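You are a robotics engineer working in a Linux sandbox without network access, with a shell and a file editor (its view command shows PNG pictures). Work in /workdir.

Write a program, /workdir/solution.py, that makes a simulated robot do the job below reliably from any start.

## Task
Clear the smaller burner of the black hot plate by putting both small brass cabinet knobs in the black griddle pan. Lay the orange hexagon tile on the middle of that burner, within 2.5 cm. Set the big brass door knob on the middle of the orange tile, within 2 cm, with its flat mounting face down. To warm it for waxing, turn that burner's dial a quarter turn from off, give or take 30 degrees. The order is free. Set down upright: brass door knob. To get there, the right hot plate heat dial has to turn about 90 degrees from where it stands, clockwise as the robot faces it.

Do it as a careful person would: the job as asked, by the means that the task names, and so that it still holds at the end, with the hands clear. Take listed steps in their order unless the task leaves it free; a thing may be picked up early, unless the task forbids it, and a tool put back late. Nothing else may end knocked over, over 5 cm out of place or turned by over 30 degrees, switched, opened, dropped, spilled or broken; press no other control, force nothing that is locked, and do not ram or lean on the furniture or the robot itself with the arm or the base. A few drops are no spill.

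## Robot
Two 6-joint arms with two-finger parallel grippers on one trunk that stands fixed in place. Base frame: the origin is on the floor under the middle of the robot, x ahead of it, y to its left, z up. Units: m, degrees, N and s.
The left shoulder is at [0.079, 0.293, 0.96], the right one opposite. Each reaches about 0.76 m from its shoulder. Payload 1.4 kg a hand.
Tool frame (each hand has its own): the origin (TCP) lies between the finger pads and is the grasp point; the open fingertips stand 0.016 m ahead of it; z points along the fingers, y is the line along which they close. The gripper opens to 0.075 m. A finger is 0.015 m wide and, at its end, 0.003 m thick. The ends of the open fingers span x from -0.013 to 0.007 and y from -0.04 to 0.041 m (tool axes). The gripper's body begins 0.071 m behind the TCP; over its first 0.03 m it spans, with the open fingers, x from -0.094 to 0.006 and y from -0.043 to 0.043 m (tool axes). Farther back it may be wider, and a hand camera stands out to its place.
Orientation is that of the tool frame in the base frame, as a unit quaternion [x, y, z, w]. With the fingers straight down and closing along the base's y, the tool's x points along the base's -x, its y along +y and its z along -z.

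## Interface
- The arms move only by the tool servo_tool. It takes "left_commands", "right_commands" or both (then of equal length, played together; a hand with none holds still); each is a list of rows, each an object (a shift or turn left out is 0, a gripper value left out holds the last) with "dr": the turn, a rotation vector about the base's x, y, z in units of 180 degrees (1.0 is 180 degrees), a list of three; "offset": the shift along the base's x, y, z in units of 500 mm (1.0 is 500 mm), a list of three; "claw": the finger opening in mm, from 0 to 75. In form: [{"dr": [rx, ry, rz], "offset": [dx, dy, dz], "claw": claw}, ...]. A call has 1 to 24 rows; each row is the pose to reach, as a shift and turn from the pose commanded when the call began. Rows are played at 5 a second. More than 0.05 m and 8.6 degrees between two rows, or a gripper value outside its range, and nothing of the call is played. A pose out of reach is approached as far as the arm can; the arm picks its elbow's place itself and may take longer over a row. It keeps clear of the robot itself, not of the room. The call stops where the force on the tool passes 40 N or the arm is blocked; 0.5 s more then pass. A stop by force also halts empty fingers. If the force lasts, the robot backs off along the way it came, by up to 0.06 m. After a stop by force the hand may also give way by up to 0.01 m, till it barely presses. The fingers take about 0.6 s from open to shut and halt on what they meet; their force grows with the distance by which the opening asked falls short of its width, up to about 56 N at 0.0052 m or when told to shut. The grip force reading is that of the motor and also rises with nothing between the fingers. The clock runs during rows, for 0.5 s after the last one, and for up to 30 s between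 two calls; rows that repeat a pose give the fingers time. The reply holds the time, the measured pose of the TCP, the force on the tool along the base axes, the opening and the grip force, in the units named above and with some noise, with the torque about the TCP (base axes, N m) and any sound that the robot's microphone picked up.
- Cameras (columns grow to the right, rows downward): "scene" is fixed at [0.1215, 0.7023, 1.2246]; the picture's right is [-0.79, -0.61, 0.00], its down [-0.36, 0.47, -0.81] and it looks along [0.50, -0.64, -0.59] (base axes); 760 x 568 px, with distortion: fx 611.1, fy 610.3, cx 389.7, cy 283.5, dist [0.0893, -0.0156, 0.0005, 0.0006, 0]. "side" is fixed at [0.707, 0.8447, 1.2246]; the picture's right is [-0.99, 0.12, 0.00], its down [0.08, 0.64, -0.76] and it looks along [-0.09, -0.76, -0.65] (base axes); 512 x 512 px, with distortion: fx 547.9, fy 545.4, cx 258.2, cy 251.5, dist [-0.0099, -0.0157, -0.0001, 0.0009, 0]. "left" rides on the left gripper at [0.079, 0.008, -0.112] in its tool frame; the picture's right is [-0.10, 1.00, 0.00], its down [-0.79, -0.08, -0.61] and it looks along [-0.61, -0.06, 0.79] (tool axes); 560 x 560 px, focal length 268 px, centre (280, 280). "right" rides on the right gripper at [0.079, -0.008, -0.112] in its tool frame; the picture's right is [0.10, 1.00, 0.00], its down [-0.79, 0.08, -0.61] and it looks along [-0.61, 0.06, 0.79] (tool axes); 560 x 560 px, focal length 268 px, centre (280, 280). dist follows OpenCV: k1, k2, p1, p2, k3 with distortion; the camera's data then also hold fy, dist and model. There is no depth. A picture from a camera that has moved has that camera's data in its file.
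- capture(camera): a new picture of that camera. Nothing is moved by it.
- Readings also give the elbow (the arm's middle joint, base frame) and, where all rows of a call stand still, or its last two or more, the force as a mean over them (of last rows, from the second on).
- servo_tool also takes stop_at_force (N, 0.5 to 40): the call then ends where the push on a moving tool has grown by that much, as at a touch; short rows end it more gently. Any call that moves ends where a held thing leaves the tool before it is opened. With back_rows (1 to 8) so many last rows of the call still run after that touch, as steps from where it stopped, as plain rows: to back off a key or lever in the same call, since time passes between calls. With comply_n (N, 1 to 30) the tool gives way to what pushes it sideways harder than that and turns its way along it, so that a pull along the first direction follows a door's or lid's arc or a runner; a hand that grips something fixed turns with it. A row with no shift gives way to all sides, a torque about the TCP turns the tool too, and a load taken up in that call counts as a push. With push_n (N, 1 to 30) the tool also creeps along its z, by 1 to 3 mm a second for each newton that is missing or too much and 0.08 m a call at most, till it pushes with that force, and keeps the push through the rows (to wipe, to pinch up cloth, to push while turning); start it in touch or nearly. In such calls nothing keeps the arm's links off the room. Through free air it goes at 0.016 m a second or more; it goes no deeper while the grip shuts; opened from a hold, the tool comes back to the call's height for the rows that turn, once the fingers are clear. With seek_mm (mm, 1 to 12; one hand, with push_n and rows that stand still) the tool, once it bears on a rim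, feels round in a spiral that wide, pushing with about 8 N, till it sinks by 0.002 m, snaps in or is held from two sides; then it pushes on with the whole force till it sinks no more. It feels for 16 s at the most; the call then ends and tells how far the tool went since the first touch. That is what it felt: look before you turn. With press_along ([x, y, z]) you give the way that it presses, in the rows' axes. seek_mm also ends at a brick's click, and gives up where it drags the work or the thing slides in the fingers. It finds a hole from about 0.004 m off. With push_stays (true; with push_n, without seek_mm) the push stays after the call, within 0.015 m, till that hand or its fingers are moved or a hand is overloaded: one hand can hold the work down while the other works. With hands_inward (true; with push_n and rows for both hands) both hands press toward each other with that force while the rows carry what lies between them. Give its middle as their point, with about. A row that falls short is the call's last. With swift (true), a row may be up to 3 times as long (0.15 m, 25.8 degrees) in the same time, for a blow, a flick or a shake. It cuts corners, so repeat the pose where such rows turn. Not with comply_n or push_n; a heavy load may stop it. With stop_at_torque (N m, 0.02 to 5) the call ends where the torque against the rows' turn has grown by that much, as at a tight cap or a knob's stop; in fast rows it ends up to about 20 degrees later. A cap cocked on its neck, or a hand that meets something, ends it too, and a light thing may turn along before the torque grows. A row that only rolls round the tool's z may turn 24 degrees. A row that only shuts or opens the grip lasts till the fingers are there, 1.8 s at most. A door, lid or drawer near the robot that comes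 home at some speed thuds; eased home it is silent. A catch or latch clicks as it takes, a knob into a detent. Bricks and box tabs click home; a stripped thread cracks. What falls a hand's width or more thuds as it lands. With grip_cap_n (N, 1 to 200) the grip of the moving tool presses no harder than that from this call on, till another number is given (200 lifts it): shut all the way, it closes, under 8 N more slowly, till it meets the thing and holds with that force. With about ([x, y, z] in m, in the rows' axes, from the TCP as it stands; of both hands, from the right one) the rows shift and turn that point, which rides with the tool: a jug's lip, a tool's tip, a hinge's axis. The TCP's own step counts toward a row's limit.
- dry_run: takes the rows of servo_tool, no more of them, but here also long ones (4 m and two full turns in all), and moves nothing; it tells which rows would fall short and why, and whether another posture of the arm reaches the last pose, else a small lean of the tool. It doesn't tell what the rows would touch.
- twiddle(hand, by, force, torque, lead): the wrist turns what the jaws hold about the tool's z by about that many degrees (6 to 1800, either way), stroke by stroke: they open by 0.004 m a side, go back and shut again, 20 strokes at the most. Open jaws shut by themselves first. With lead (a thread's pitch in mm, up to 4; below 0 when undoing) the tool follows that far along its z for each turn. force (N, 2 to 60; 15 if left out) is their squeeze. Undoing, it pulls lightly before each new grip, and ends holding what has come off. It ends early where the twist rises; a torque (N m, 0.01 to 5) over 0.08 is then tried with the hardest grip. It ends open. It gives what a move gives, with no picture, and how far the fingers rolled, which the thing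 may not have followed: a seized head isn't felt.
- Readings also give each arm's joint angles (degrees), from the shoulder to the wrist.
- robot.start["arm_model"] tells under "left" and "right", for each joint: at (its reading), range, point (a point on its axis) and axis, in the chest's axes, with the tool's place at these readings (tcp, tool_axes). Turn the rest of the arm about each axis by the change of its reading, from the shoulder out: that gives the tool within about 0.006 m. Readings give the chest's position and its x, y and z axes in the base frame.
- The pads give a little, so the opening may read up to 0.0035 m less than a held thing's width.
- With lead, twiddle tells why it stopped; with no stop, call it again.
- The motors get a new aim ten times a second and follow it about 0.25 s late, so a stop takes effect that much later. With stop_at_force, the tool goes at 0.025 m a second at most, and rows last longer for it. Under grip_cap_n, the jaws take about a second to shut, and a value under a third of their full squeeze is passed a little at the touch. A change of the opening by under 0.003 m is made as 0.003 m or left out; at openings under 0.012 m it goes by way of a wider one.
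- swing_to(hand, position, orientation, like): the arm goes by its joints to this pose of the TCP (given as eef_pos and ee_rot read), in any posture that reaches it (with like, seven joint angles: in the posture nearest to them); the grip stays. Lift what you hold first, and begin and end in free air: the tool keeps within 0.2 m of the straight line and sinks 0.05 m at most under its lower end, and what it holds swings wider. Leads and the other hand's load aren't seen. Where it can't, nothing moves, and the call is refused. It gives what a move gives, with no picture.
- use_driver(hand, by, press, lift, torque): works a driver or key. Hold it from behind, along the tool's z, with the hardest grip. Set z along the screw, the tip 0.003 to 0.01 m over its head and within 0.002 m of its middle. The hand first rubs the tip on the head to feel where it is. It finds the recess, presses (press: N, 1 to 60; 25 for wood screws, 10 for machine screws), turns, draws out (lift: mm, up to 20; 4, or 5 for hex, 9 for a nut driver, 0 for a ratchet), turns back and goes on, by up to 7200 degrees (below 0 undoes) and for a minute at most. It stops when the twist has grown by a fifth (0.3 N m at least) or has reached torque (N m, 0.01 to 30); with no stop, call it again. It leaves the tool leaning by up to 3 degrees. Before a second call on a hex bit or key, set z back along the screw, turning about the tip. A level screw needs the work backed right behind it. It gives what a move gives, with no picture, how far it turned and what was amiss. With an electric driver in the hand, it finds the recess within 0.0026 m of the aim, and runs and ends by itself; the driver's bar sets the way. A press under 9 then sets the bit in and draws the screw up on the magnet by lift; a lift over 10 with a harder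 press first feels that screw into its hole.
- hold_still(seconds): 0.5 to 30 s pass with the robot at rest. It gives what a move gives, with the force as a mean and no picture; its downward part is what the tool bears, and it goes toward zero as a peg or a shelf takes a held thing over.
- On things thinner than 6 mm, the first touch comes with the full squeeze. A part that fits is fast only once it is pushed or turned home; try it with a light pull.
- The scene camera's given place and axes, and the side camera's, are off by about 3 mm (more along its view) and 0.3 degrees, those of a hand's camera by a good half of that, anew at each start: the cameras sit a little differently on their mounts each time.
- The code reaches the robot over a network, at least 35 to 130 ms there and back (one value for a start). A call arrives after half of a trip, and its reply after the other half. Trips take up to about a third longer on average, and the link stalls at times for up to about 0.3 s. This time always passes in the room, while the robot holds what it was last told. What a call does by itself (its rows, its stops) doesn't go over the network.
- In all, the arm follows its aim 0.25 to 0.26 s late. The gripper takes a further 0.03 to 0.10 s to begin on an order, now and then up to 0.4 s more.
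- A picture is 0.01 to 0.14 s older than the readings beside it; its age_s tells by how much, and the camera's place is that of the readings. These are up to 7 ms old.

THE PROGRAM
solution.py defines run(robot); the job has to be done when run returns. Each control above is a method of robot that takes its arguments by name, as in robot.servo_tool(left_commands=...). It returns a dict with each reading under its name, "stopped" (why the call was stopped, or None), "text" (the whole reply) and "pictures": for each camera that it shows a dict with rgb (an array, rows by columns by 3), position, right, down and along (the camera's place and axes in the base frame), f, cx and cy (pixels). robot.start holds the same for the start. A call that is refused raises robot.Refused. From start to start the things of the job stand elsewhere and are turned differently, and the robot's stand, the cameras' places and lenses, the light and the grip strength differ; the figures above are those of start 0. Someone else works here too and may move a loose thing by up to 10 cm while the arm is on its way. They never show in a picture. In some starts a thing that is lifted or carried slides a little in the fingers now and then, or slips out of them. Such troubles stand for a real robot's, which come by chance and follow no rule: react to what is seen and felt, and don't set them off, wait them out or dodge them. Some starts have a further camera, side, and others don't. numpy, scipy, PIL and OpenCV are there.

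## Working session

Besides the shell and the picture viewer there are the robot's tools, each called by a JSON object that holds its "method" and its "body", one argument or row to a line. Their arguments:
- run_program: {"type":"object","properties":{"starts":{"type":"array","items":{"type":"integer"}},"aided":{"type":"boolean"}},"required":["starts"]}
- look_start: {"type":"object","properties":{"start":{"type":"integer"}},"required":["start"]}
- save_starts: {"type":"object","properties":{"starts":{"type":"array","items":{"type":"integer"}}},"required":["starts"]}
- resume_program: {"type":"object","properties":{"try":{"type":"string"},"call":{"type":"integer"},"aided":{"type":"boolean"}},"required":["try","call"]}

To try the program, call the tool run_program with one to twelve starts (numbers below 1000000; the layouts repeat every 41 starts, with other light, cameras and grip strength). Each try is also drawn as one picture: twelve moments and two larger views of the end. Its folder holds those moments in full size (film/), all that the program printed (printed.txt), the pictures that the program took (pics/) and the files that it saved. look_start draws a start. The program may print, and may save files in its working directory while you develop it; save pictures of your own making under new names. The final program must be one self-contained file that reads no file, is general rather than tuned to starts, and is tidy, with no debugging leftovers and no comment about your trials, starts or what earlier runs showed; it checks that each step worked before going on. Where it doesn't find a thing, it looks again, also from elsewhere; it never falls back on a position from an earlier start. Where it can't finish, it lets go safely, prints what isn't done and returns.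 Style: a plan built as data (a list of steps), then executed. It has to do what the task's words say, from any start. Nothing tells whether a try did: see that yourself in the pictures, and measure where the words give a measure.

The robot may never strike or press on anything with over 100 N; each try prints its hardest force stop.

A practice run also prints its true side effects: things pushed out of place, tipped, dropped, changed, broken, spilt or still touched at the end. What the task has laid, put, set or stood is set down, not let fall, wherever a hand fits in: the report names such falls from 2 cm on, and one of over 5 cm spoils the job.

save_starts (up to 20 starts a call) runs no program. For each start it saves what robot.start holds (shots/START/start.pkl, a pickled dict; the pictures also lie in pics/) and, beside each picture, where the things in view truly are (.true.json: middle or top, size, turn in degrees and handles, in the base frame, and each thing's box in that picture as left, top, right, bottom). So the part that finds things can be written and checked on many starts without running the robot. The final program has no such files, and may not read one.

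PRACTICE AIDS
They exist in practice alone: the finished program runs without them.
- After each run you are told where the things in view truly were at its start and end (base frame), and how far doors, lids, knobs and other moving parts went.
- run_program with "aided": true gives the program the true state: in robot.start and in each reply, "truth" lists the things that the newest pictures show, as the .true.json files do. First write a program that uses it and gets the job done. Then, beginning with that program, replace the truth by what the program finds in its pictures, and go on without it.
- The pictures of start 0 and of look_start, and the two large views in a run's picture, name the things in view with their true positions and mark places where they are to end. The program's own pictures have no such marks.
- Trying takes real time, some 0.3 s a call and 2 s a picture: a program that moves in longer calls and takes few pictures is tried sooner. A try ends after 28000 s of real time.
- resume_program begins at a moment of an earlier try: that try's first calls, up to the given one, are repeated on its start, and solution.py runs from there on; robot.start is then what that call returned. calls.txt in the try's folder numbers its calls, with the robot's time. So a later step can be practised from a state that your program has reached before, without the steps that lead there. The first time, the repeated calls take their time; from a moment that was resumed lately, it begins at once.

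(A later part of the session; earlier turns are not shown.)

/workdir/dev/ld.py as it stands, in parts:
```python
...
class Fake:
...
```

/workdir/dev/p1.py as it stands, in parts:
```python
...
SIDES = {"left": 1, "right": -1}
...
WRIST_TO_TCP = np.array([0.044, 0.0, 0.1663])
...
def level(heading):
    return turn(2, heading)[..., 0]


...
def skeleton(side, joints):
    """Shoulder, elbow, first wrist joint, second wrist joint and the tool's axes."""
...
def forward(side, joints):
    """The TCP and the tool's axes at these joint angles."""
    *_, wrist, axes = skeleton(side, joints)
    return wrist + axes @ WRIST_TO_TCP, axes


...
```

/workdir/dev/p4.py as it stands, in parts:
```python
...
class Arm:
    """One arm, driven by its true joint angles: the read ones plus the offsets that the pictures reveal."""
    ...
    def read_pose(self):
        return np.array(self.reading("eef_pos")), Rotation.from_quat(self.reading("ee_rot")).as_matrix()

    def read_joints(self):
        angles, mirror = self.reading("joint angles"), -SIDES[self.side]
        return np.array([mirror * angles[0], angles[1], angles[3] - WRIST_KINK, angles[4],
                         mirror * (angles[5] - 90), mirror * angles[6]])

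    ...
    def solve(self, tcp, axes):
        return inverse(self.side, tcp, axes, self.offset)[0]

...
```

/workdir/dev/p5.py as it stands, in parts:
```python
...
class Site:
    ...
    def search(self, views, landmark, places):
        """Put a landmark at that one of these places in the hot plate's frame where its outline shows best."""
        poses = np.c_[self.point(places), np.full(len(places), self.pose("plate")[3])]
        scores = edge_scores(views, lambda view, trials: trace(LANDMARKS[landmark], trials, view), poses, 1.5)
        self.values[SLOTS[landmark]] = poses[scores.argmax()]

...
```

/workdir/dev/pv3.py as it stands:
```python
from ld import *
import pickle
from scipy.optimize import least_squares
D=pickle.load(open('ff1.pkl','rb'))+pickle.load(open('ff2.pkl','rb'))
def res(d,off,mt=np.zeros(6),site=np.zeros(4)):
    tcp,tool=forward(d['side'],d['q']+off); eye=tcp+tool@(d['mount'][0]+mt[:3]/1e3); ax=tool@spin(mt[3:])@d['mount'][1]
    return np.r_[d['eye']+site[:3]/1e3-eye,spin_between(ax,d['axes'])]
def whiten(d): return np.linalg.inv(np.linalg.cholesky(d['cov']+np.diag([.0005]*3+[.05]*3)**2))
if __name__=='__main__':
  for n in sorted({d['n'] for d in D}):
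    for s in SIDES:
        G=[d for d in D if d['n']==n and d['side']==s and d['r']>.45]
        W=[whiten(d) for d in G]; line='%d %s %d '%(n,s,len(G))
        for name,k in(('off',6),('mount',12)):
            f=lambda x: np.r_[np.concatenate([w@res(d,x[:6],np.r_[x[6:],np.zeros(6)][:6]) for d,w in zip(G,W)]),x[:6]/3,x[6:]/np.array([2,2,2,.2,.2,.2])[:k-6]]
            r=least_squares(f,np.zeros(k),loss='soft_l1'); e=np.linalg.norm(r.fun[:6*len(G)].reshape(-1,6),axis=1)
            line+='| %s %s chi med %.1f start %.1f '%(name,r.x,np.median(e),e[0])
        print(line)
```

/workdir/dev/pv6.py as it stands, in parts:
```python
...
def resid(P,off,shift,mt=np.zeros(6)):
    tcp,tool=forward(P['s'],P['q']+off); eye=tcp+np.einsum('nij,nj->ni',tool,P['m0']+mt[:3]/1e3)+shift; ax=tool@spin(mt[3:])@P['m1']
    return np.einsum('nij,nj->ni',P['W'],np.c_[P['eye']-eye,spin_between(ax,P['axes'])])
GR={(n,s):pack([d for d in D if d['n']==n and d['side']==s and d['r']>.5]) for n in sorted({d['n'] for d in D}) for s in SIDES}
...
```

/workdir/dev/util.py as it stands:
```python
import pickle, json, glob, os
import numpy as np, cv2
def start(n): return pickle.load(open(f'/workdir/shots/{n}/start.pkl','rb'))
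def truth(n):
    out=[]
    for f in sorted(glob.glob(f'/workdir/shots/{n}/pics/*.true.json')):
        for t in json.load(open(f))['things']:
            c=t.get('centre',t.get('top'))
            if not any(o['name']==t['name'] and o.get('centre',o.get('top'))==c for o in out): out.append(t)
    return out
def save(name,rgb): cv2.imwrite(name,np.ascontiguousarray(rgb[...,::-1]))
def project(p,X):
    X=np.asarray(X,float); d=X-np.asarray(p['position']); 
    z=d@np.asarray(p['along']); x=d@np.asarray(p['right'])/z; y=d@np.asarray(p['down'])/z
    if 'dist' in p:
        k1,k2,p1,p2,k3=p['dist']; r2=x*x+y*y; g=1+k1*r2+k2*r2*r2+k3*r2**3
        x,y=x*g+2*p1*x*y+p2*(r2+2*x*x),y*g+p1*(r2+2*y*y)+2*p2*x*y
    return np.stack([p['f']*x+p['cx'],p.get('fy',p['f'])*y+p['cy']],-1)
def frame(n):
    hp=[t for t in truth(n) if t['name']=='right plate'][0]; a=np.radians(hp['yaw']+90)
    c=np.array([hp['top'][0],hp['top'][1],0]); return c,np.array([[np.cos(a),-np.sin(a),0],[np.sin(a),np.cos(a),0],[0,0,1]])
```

```bash
cd /workdir/dev; export OMP_NUM_THREADS=1; cat > pv7.py <<'E'
from pv6 import *
for n in (0,1,2,3,15):
    r=Fake(n)
    for s in SIDES:
        a=Arm(r,s); print(n,s,(a.read_pose()[0]-forward(s,a.read_joints())[0])*1e3,r.start['chest position'])
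rows=[]
for key,P in GR.items():
    f=lambda x: np.r_[resid(P,x[:6],x[6:9]/1e3,x[9:]).ravel(),x[:6]/[.6,.6,.6,3,3,3],x[6:9]/25,x[9:]/np.array([2,2,2,.2,.2,.2])]
    r=least_squares(f,np.zeros(15),loss='cauchy'); x=r.x; q0=P['q'][0]
    d=(forward(P['s'],q0+x[:6])[0]-forward(P['s'],q0)[0])*1e3
    print(key,x[:6],x[6:9],'at start',d+x[6:9],'mount',x[9:],q0.round()); rows.append(x)
rows=np.array(rows); print(rows.mean(0)); print(rows.std(0))
E
python pv7.py
```

```text
0 left [ 0.1  0.2 -0.5] [-0.0002, 0.0001, 0.9599]
0 right [-0.  -0.4 -0.3] [-0.0002, 0.0001, 0.9599]
1 left [0.1 0.4 0.2] [0.0001, -0.0002, 0.9598]
1 right [-0.2  0.1  0.2] [0.0001, -0.0002, 0.9598]
2 left [ 0.1 -0.3  0.1] [-0.0002, -0.0001, 0.9601]
2 right [-0.2 -0.2  0.1] [-0.0002, -0.0001, 0.9601]
3 left [-0.2  0.2 -0.1] [0.0, 0.0, 0.9602]
3 right [0.  0.1 0.2] [0.0, 0.0, 0.9602]
15 left [ 0.1 -0.2 -0.1] [-0.0003, 0.0002, 0.96]
15 right [-0.1 -0.4 -0.1] [-0.0003, 0.0002, 0.96]
(83, 'left') [-0.2  0.6  0.1 -0.7 -0.2  0.3] [5.3 1.7 3.4] at start [ 6.2  1.4 -1.2] mount [-1.2 -0.8  2.5  0.2  0.1  0. ] [ 4. 40. 76. 50. -0.  4.]
(83, 'right') [-0.   0.6 -0.2 -1.9  0.2  1.7] [-7.2 -0.1  7.6] at start [-1.4  7.   3.8] mount [ 1.4 -2.4  0.2 -0.1  0.1  0. ] [49. 31. 79. 55. -0. 49.]
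(90, 'left') [-0.2  0.4  0.2  1.  -1.4  1. ] [5.  2.7 2.8] at start [ 3.5 10.1 -0.7] mount [ 0.2 -0.5 -0.3  0.1 -0.1  0. ] [-50.  32.  76.  58.  -0. -50.]
(90, 'right') [-0.2  0.8  0.3  3.7 -2.2  1.2] [27.5 -5.9 -1.8] at start [10.6  4.  -3.8] mount [ 0.6  0.  -4.  -0.  -0.   0. ] [-12.  27.  83.  56.  -0. -13.]
(97, 'left') [-0.2  0.6 -0.1  0.3 -0.2  2.8] [8.  0.2 2.1] at start [ 5.8  3.  -1.5] mount [ 3.2  0.4 -1.3 -0.1  0.   0. ] [-30.  39.  73.  54.  -0. -29.]
(97, 'right') [-0.8 -1.4  1.6  3.9 -0.9 -3.4] [17.5  2.9 -3.1] at start [-4.2 -5.7  3.7] mount [ 1.4  0.7  4.7  1.1  0.  -1.8] [11. 39. 87. 40. -1. 11.]
(101, 'left') [ 0.5  0.1  0.   0.5 -0.3  0.9] [ 4.  -0.8 -3.6] at start [ 3.1  4.7 -3.8] mount [ 1.3 -3.3 -6.7  0.  -0.   0. ] [-16.  42.  69.  55.  -0. -16.]
(101, 'right') [-0.3  0.8 -0.2 -2.4 -0.3  2.6] [-6.2 -2.4  6.2] at start [3.9 1.8 1.1] mount [ 4.8  0.3 -6.  -0.1 -0.1 -0. ] [17. 25. 83. 58. -0. 17.]
(103, 'left') [ 0.4  3.9  0.1  0.1 -0.7 -0.4] [ 11.5 -15.1  22.9] at start [ 4.6 -6.  -2.3] mount [-0.1 15.3 -0.3  0.   0.  -0. ] [-30.  40.  72.  53.  -0. -29.]
(103, 'right') [-0.1  0.7  0.1  1.2  0.2 -1.5] [13.8  3.7  0.3] at start [ 6.7 -0.7 -2.3] mount [-0.1 -0.6 -3.6 -0.   0.   0. ] [ 15.  21. 102.  43.  -0.  15.]
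(105, 'left') [ 0.9 -0.1  0.6 -2.3  1.5  1. ] [-3.1  1.3  4.8] at start [ 3.  -0.6  2.7] mount [ 0.6  0.3 -0.4  0.3 -0.  -0. ] [-38.  35.  81.  50.  -0. -38.]
(105, 'right') [ 0.3  0.5  0.7 -1.   1.2 -1.5] [7.7 1.9 7.1] at start [ 5.1 -1.6  2. ] mount [ 2.7 -0.8 -1.4  0.  -0.1  0. ] [  2.  27. 105.  35.  -0.   2.]
(107, 'left') [ 0.1 -0.5  0.7 -0.5 -1.5  0.5] [ 7.6 -5.3 -9.8] at start [ 7.7  0.3 -9.1] mount [  3.3  -0.7 -10.7  -0.   -0.1   0. ] [-7. 41. 72. 53. -0. -7.]
(107, 'right') [-0.5  0.8  0.1  1.2 -0.1  1.4] [12.7 -0.8  4.2] at start [ 7.2 -5.1 -0. ] mount [ 1.4  1.2 -0.5 -0.1  0.1 -0. ] [25. 33. 80. 53. -0. 25.]
(117, 'left') [ 0.2  0.1  0.8  0.5 -0.3 -0.2] [10.8 -3.4  0.9] at start [ 6.1  1.1 -2.3] mount [ 5.2  0.1 -1.4  0.1 -0.1 -0. ] [-29.  35.  70.  60.  -0. -28.]
(117, 'right') [-0.3  0.4 -0.1 -2.3  0.1  4.1] [-8.9 -2.7  4.9] at start [ 0.5 -1.6  1.1] mount [ 2.1  0.7  0.7  0.1 -0.4 -0. ] [ 1. 41. 75. 50. -0.  1.]
(120, 'left') [0.6 0.3 0.7 2.2 1.1 0.3] [21.7  3.4  0.3] at start [ 9.   6.8 -1.7] mount [ 2.1 -2.3  0.2 -0.1 -0.1  0. ] [-12.  35.  69.  62.  -0. -11.]
(120, 'right') [-0.2  0.4  1.2 -4.8 -0.9 -1.9] [-5.3 -2.3  8.6] at start [ 5.   2.4 -0.9] mount [ 3.8 -0.2 -0.6 -0.2 -0.  -0. ] [26. 34. 79. 54. -0. 26.]
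(122, 'left') [-0.1  0.1  0.7 -4.8 -0.5  1.1] [-9.4  0.4  3.2] at start [ 4.2 -7.6 -2.9] mount [ 0.7  0.2 -3.1 -0.4  0.1  0. ] [-36.  27.  80.  60.  -0. -35.]
(122, 'right') [ 0.4  1.1 -0.1 -2.3  1.8  0.6] [-1.3  2.5  6.6] at start [ 7.9  2.  -0. ] mount [ 1.9  0.5 -4.9  0.  -0.2 -0. ] [15. 15. 96. 55.  0. 15.]
[ 0.   0.5  0.4 -0.4 -0.2  0.5  5.6 -0.9  3.4  1.7  0.4 -1.8  0.  -0.  -0.1]
[ 0.4  0.9  0.5  2.3  1.   1.7 10.2  4.3  6.2  1.6  3.6  3.4  0.3  0.1  0.4]
```

```bash
cd /workdir/dev; export OMP_NUM_THREADS=1; cat > pv8.py <<'E'
from pv6 import *
def total(ref,sd=(.4,.4,.4,2.5,1.5,2.5),mean=(0,.5,.3,0,0,0),sh=4,bias=(5,0,0),mt=2,show=False):
    tot=0; X_=[]
    for key,P in GR.items():
        if key==(103,'left'): continue
        q0=ref(P['s'],P['q'][0]); t0=forward(P['s'],q0)[0]
        f=lambda x: np.r_[resid(P,x[:6],x[6:9]/1e3-(forward(P['s'],q0+x[:6])[0]-t0),x[9:]).ravel()/1.5,(x[:6]-mean)/sd,(x[6:9]-bias)/sh,x[9:]/np.array([mt,mt,mt,.2,.2,.2])]
        n=6*len(P['q'])
        def loss(z): 
            r=np.array([np.log1p(z),1/(1+z),-1/(1+z)**2]); r[:,n:]=[z[n:],1+0*z[n:],0*z[n:]]; return r
        r=least_squares(f,np.zeros(15),loss=loss); tot+=r.cost+.5*np.linalg.slogdet(r.jac.T@r.jac)[1]+np.log(sd).sum()+3*np.log(sh)+3*np.log(mt); X_.append(r.x)
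        if show: print(key,r.x)
    X_=np.array(X_); print('%.1f'%tot,X_.mean(0),X_.std(0))
total(lambda s,q:q)
for sw in(0,10,20,30): total(lambda s,q:np.r_[-SIDES[s]*sw,q[1:5],-SIDES[s]*sw])
for p in(20,40): total(lambda s,q:np.r_[-SIDES[s]*10,q[1:3],q[3]-p,0,0])
total(lambda s,q:np.r_[-SIDES[s]*10,33,80,53,0,0],show=True)
E
python pv8.py
```

```text
974.8 [ 0.   0.5  0.3 -0.5 -0.1  0.5  4.6  0.6  0.1  1.5  0.1 -0.8  0.  -0.1  0. ] [0.3 0.2 0.1 2.3 1.  1.8 2.2 3.4 1.8 1.2 0.8 1.3 0.1 0.1 0. ]
969.5 [ 0.   0.5  0.3 -0.6 -0.1  0.5  4.5  0.2  0.2  1.6  0.2 -0.9  0.  -0.1 -0. ] [0.3 0.2 0.1 2.3 1.  1.8 1.9 2.1 1.7 1.2 0.8 1.3 0.1 0.1 0. ]
970.2 [ 0.   0.5  0.3 -0.6 -0.1  0.5  4.6  0.2  0.2  1.6  0.2 -0.9  0.  -0.1 -0. ] [0.3 0.2 0.1 2.3 1.  1.8 1.9 2.6 1.7 1.2 0.8 1.3 0.1 0.1 0. ]
974.2 [ 0.   0.5  0.3 -0.6 -0.1  0.5  4.8  0.1  0.2  1.5  0.1 -0.8  0.  -0.   0. ] [0.3 0.2 0.1 2.3 1.  1.8 2.  3.6 1.7 1.2 0.8 1.3 0.1 0.1 0. ]
981.4 [ 0.   0.5  0.3 -0.6 -0.1  0.5  4.9  0.1  0.1  1.5  0.1 -0.8  0.  -0.   0. ] [0.3 0.2 0.1 2.3 1.  1.8 2.3 4.8 1.8 1.2 0.8 1.3 0.1 0.1 0. ]
977.5 [ 0.   0.5  0.3 -0.5 -0.1  0.5  4.6  0.2 -0.2  1.6  0.1 -0.8  0.  -0.1  0. ] [0.3 0.2 0.1 2.4 1.  1.8 2.  2.7 3.7 1.2 0.8 1.4 0.1 0.1 0. ]
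996.7 [ 0.   0.5  0.3 -0.5 -0.1  0.5  4.7  0.3 -0.5  1.6  0.1 -0.7  0.  -0.1  0. ] [0.3 0.2 0.1 2.4 1.  1.8 2.2 2.7 6.3 1.3 0.8 1.7 0.1 0.1 0. ]
(83, 'left') [-0.2  0.5  0.2 -0.7 -0.2  0.2  6.5  1.2 -1.5 -1.2 -0.7  2.1  0.2  0.   0. ]
(83, 'right') [ 0.1  0.5  0.2 -2.3  0.1  1.8  2.   1.5  2.8  1.4 -1.1 -0.1 -0.   0.1  0. ]
(90, 'left') [-0.2  0.7  0.4  0.6 -1.3  0.9  1.7  4.8  1.2  1.3  0.3 -0.8 -0.  -0.1  0. ]
(90, 'right') [-0.2  0.8  0.4  3.7 -2.2  1.2  6.8 -2.8 -2.1  0.7 -0.6 -1.8 -0.  -0.1  0. ]
(97, 'left') [-0.1  0.6  0.1  0.2 -0.3  2.9  5.   2.3 -1.1  2.   0.5 -0.7 -0.1  0.   0. ]
(97, 'right') [ 0.3 -0.1  0.5  3.8  0.4 -4.   2.3 -5.8  2.7  3.   1.6  1.5  0.1  0.  -0.1]
(101, 'left') [ 0.3  0.6  0.3 -0.1 -0.2  0.7  2.9  1.2  0.7  1.9 -0.  -2.  -0.  -0.1  0. ]
(101, 'right') [-0.2  0.6  0.2 -2.8 -0.4  2.6  2.1 -1.   2.4  3.8  1.4 -2.8 -0.1 -0.1 -0. ]
(103, 'right') [-0.1  0.6  0.2  1.3  0.1 -1.5  5.8 -1.3 -1.8 -0.2 -0.  -1.5  0.  -0.  -0. ]
(105, 'left') [ 0.6  0.3  0.3 -2.4  1.5  0.7  5.2  1.7  2.4  0.8  1.  -0.5  0.1  0.  -0. ]
(105, 'right') [ 0.2  0.7  0.5 -0.9  1.2 -1.5  6.9 -1.4  1.4  2.3 -0.7 -1.2  0.  -0.1 -0. ]
(107, 'left') [ 0.1  0.6  0.2 -1.  -1.4  0.6  6.6  0.1 -1.9  2.3 -0.1 -2.9 -0.1 -0.2  0. ]
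(107, 'right') [-0.3  0.6  0.4  1.1 -0.1  1.5  4.7 -2.1 -0.   1.  -0.  -0.3 -0.   0.1  0. ]
(117, 'left') [ 0.2  0.5  0.4  0.5 -0.1 -0.2  3.5 -0.1 -1.4  3.   0.1 -1.   0.1 -0.  -0. ]
(117, 'right') [-0.2  0.5  0.1 -2.7  0.1  4.2  1.9  0.5 -0.1  1.6  0.4 -0.7  0.1 -0.2  0. ]
(120, 'left') [ 0.5  0.5  0.5  2.2  1.   0.3  8.2  5.8 -1.2  1.4 -1.3  0.3 -0.1 -0.1  0. ]
(120, 'right') [-0.3  0.7  0.6 -4.3 -1.  -1.9  6.2 -1.8  0.2  3.   0.7 -0.2 -0.1  0.  -0. ]
(122, 'left') [-0.   0.4  0.3 -4.5 -0.7  1.1  5.3  0.1 -0.5  0.4  0.4 -0.8 -0.1  0.   0. ]
(122, 'right') [ 0.3  0.8  0.2 -2.3  1.7  0.6  4.8  0.2 -0.1  1.   1.1 -2.8  0.  -0.2 -0. ]
969.9 [ 0.   0.5  0.3 -0.6 -0.1  0.5  4.7  0.2  0.1  1.5  0.2 -0.9  0.  -0.1 -0. ] [0.3 0.2 0.1 2.3 1.  1.8 2.  2.5 1.6 1.2 0.8 1.3 0.1 0.1 0. ]
```

```bash
cd /workdir/dev; export OMP_NUM_THREADS=1; cat > pv9.py <<'E'
from pv6 import *
np.set_printoptions(precision=2)
def torques(s,q):
    sh,el,wr,kn,ax=skeleton(s,q); tcp=kn+ax@WRIST_TO_TCP; hand=kn+ax@np.array([0,0,.06]); out=level(q[:,0]); r=lambda p,o:((p-o)*out).sum(1)
    M=[((sh+el)/2,1.0),((el+wr)/2,.7),((wr+kn)/2,.4),(hand,.9)]
    return np.stack([sum(m*r(p,sh) for p,m in M),sum(m*r(p,el) for p,m in M[1:]),sum(m*r(p,wr) for p,m in M[2:])],1)
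for P in GR.values(): P['tau']=torques(P['s'],P['q'])
keys=[k for k in GR if k!=(103,'left')]
def fit(active):
    g=np.zeros(18); X_=np.zeros((len(keys),15)); sd=np.array([.35,.3,.3,2.5,1.3,2.2,2.5,2.5,2.5,2,2,2,.2,.2,.2])
    def f(P,x,g):
        q0=np.array([0,33,80,53,0,0.]); t0=forward(P['s'],q0)[0]
        off=x[:6]+np.pad(P['tau']*g[:3]+g[3:6],((0,0),(1,2)))
        return resid(P,off,(x[6:9]+g[6:9])/1e3-(forward(P['s'],q0+x[:6])[0]-t0),x[9:]+g[9:15]).ravel()/1.5
    for it in range(25):
        H=np.zeros((18+X_.size,)*2); b=np.zeros(len(H)); cost=0
        for i,k in enumerate(keys):
            P=GR[k]; r=f(P,X_[i],g); w=1/(1+r**2) if it else 1/(1+r**2/100)
            J=np.c_[np.array([(f(P,X_[i],g+1e-3*e)-r)*1e3*(j in active) for j,e in enumerate(np.eye(18))]).T,np.array([(f(P,X_[i]+1e-3*e,g)-r)*1e3 for e in np.eye(15)]).T]
            ix=np.r_[:18,18+15*i:33+15*i]; H[np.ix_(ix,ix)]+=J.T*w@J; b[ix]-=J.T*w@r; H[ix[18:],ix[18:]]+=1/sd**2; b[ix[18:]]-=X_[i]/sd**2
            cost+=.5*np.log1p(r**2).sum()+.5*((X_[i]/sd)**2).sum()
        H[np.r_[:18],np.r_[:18]]+=1e-4; d=np.linalg.solve(H,b); g+=d[:18]; X_+=d[18:].reshape(X_.shape)
    print('%.1f'%cost,'tau',g[:3],'const',g[3:6],'bias',g[6:9],'mount',g[9:15],X_.std(0),flush=True)
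if __name__=='__main__':
  for a in ([],[6,7,8],[0,1,2],[3,4,5],[3,4,5,6,7,8],[0,1,2,6,7,8],[9,10,11,12,13,14],[0,1,2,9,10,11,12,13,14],[0,1,2,6,7,8,9,10,11,12,13,14],range(15)): fit(a)
  print(np.percentile(np.concatenate([P['tau'] for P in GR.values()]),[5,50,95],axis=0))
E
python pv9.py
```

```text
566.5 tau [0. 0. 0.] const [0. 0. 0.] bias [0. 0. 0.] mount [0. 0. 0. 0. 0. 0.] [0.3  0.13 0.15 2.31 0.95 1.83 1.72 2.2  1.38 1.3  0.96 1.35 0.09 0.07 0.03]
556.5 tau [0. 0. 0.] const [0. 0. 0.] bias [ 3.29  0.17 -0.09] mount [0. 0. 0. 0. 0. 0.] [0.27 0.14 0.14 2.32 0.96 1.81 1.55 2.14 1.35 1.31 0.9  1.35 0.09 0.08 0.03]
527.0 tau [0.02 0.78 5.65] const [0. 0. 0.] bias [0. 0. 0.] mount [0. 0. 0. 0. 0. 0.] [0.31 0.11 0.13 2.34 0.97 1.88 1.67 1.99 1.16 1.45 1.05 1.51 0.07 0.08 0.03]
547.5 tau [0. 0. 0.] const [-0.05  0.57 -1.42] bias [0. 0. 0.] mount [0. 0. 0. 0. 0. 0.] [0.27 0.12 0.12 2.35 0.95 1.82 1.59 1.77 1.24 1.27 0.84 1.3  0.09 0.08 0.03]
534.1 tau [0. 0. 0.] const [ 0.52  0.43 -0.71] bias [5.35 0.16 4.92] mount [0. 0. 0. 0. 0. 0.] [0.26 0.13 0.11 2.37 0.95 1.8  1.45 1.62 1.29 1.24 0.81 1.28 0.09 0.1  0.03]
493.1 tau [0.12 1.03 5.84] const [0. 0. 0.] bias [5.89 0.18 2.18] mount [0. 0. 0. 0. 0. 0.] [0.25 0.11 0.11 2.37 0.97 1.86 1.32 1.86 1.05 1.43 0.97 1.5  0.08 0.09 0.03]
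554.1 tau [0. 0. 0.] const [0. 0. 0.] bias [0. 0. 0.] mount [ 2.37  1.15 -0.84  0.05 -0.26  0.36] [0.29 0.16 0.15 2.32 0.96 1.84 1.71 1.89 1.49 1.42 0.97 1.43 0.08 0.07 0.03]
517.4 tau [-0.09  0.97  6.19] const [0. 0. 0.] bias [0. 0. 0.] mount [ 2.    1.24  0.96  0.05 -0.27  0.26] [0.31 0.12 0.12 2.35 0.98 1.88 1.69 1.75 1.15 1.43 1.05 1.43 0.06 0.07 0.03]
478.1 tau [0.04 1.14 6.13] const [0. 0. 0.] bias [ 6.33 -0.47  2.68] mount [ 2.99  1.53  0.75  0.03 -0.24  0.41] [0.24 0.12 0.11 2.36 0.98 1.85 1.31 1.58 1.01 1.44 1.03 1.41 0.06 0.09 0.03]
473.8 tau [-0.02  1.07  6.11] const [ 0.    0.42 -0.71] bias [ 5.8  -0.46  3.44] mount [ 3.06  1.49  0.41  0.02 -0.24  0.42] [0.24 0.12 0.11 2.38 0.97 1.86 1.36 1.39 0.99 1.41 1.01 1.41 0.06 0.09 0.03]
[[0.62 0.01 0.  ]
 [0.89 0.3  0.07]
 [1.03 0.4  0.12]]
```

```bash
cd /workdir/dev; export OMP_NUM_THREADS=1; python - <<'E'
from ld import *
import re
np.set_printoptions(precision=1)
for d in sorted(glob.glob('/workdir/runs/035_*')):
    n=int(d.split('start')[1]); t=open(d+'/printed.txt').read()
    hp=re.search(r'TRUE hot plate (\[.*?\]) (\S+)',t); sv=re.findall(r'survey \S+ \[(.*?)\]',t)[-1]
    T=[x for x in truth(n%41) if x['name']=='hot plate'][0]
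    print(n,hp[1],hp[2],T['centre'],T['yaw'],'survey err',np.array(sv.split(),float)-frame(n%41)[0]*1e3-[0,0,440],re.findall(r'observe \[.*?\] (.*)',t)[0])
E
```

```text
101 [0.635, 0.14, 0.477] -90.0 [0.635, 0.14, 0.477] -90.0 survey err [ 6.6  2.3 -4.4] tile e[0.5 0.5 0.5] door e[-0.5  0.7  0. ] firs e[ 0.8 -0.8  0.5] seco e[ 0.7 -0.6  0.5]
103 [0.635, 0.09, 0.477] -90.0 [0.635, 0.09, 0.477] -90.0 survey err [-7.2 -1.1  1. ] tile e[ 0.3 -0.3  0.5] door e[-0.2  0.2  0. ] firs e[0.3 0.1 0.5] seco e[ 1.  -0.3  0.5]
105 [0.635, 0.04, 0.477] -90.0 [0.635, 0.04, 0.477] -90.0 survey err [ 7.5 -1.9 -4. ] tile e[ 0.5 -0.8  0.5] door e[ 1.3 -0.4  0. ] firs e[ 0.5 -0.6  0.5] seco e[ 0.6 -0.   0.5]Traceback (most recent call last):
  File "<stdin>", line 7, in <module>
IndexError: list index out of range
```

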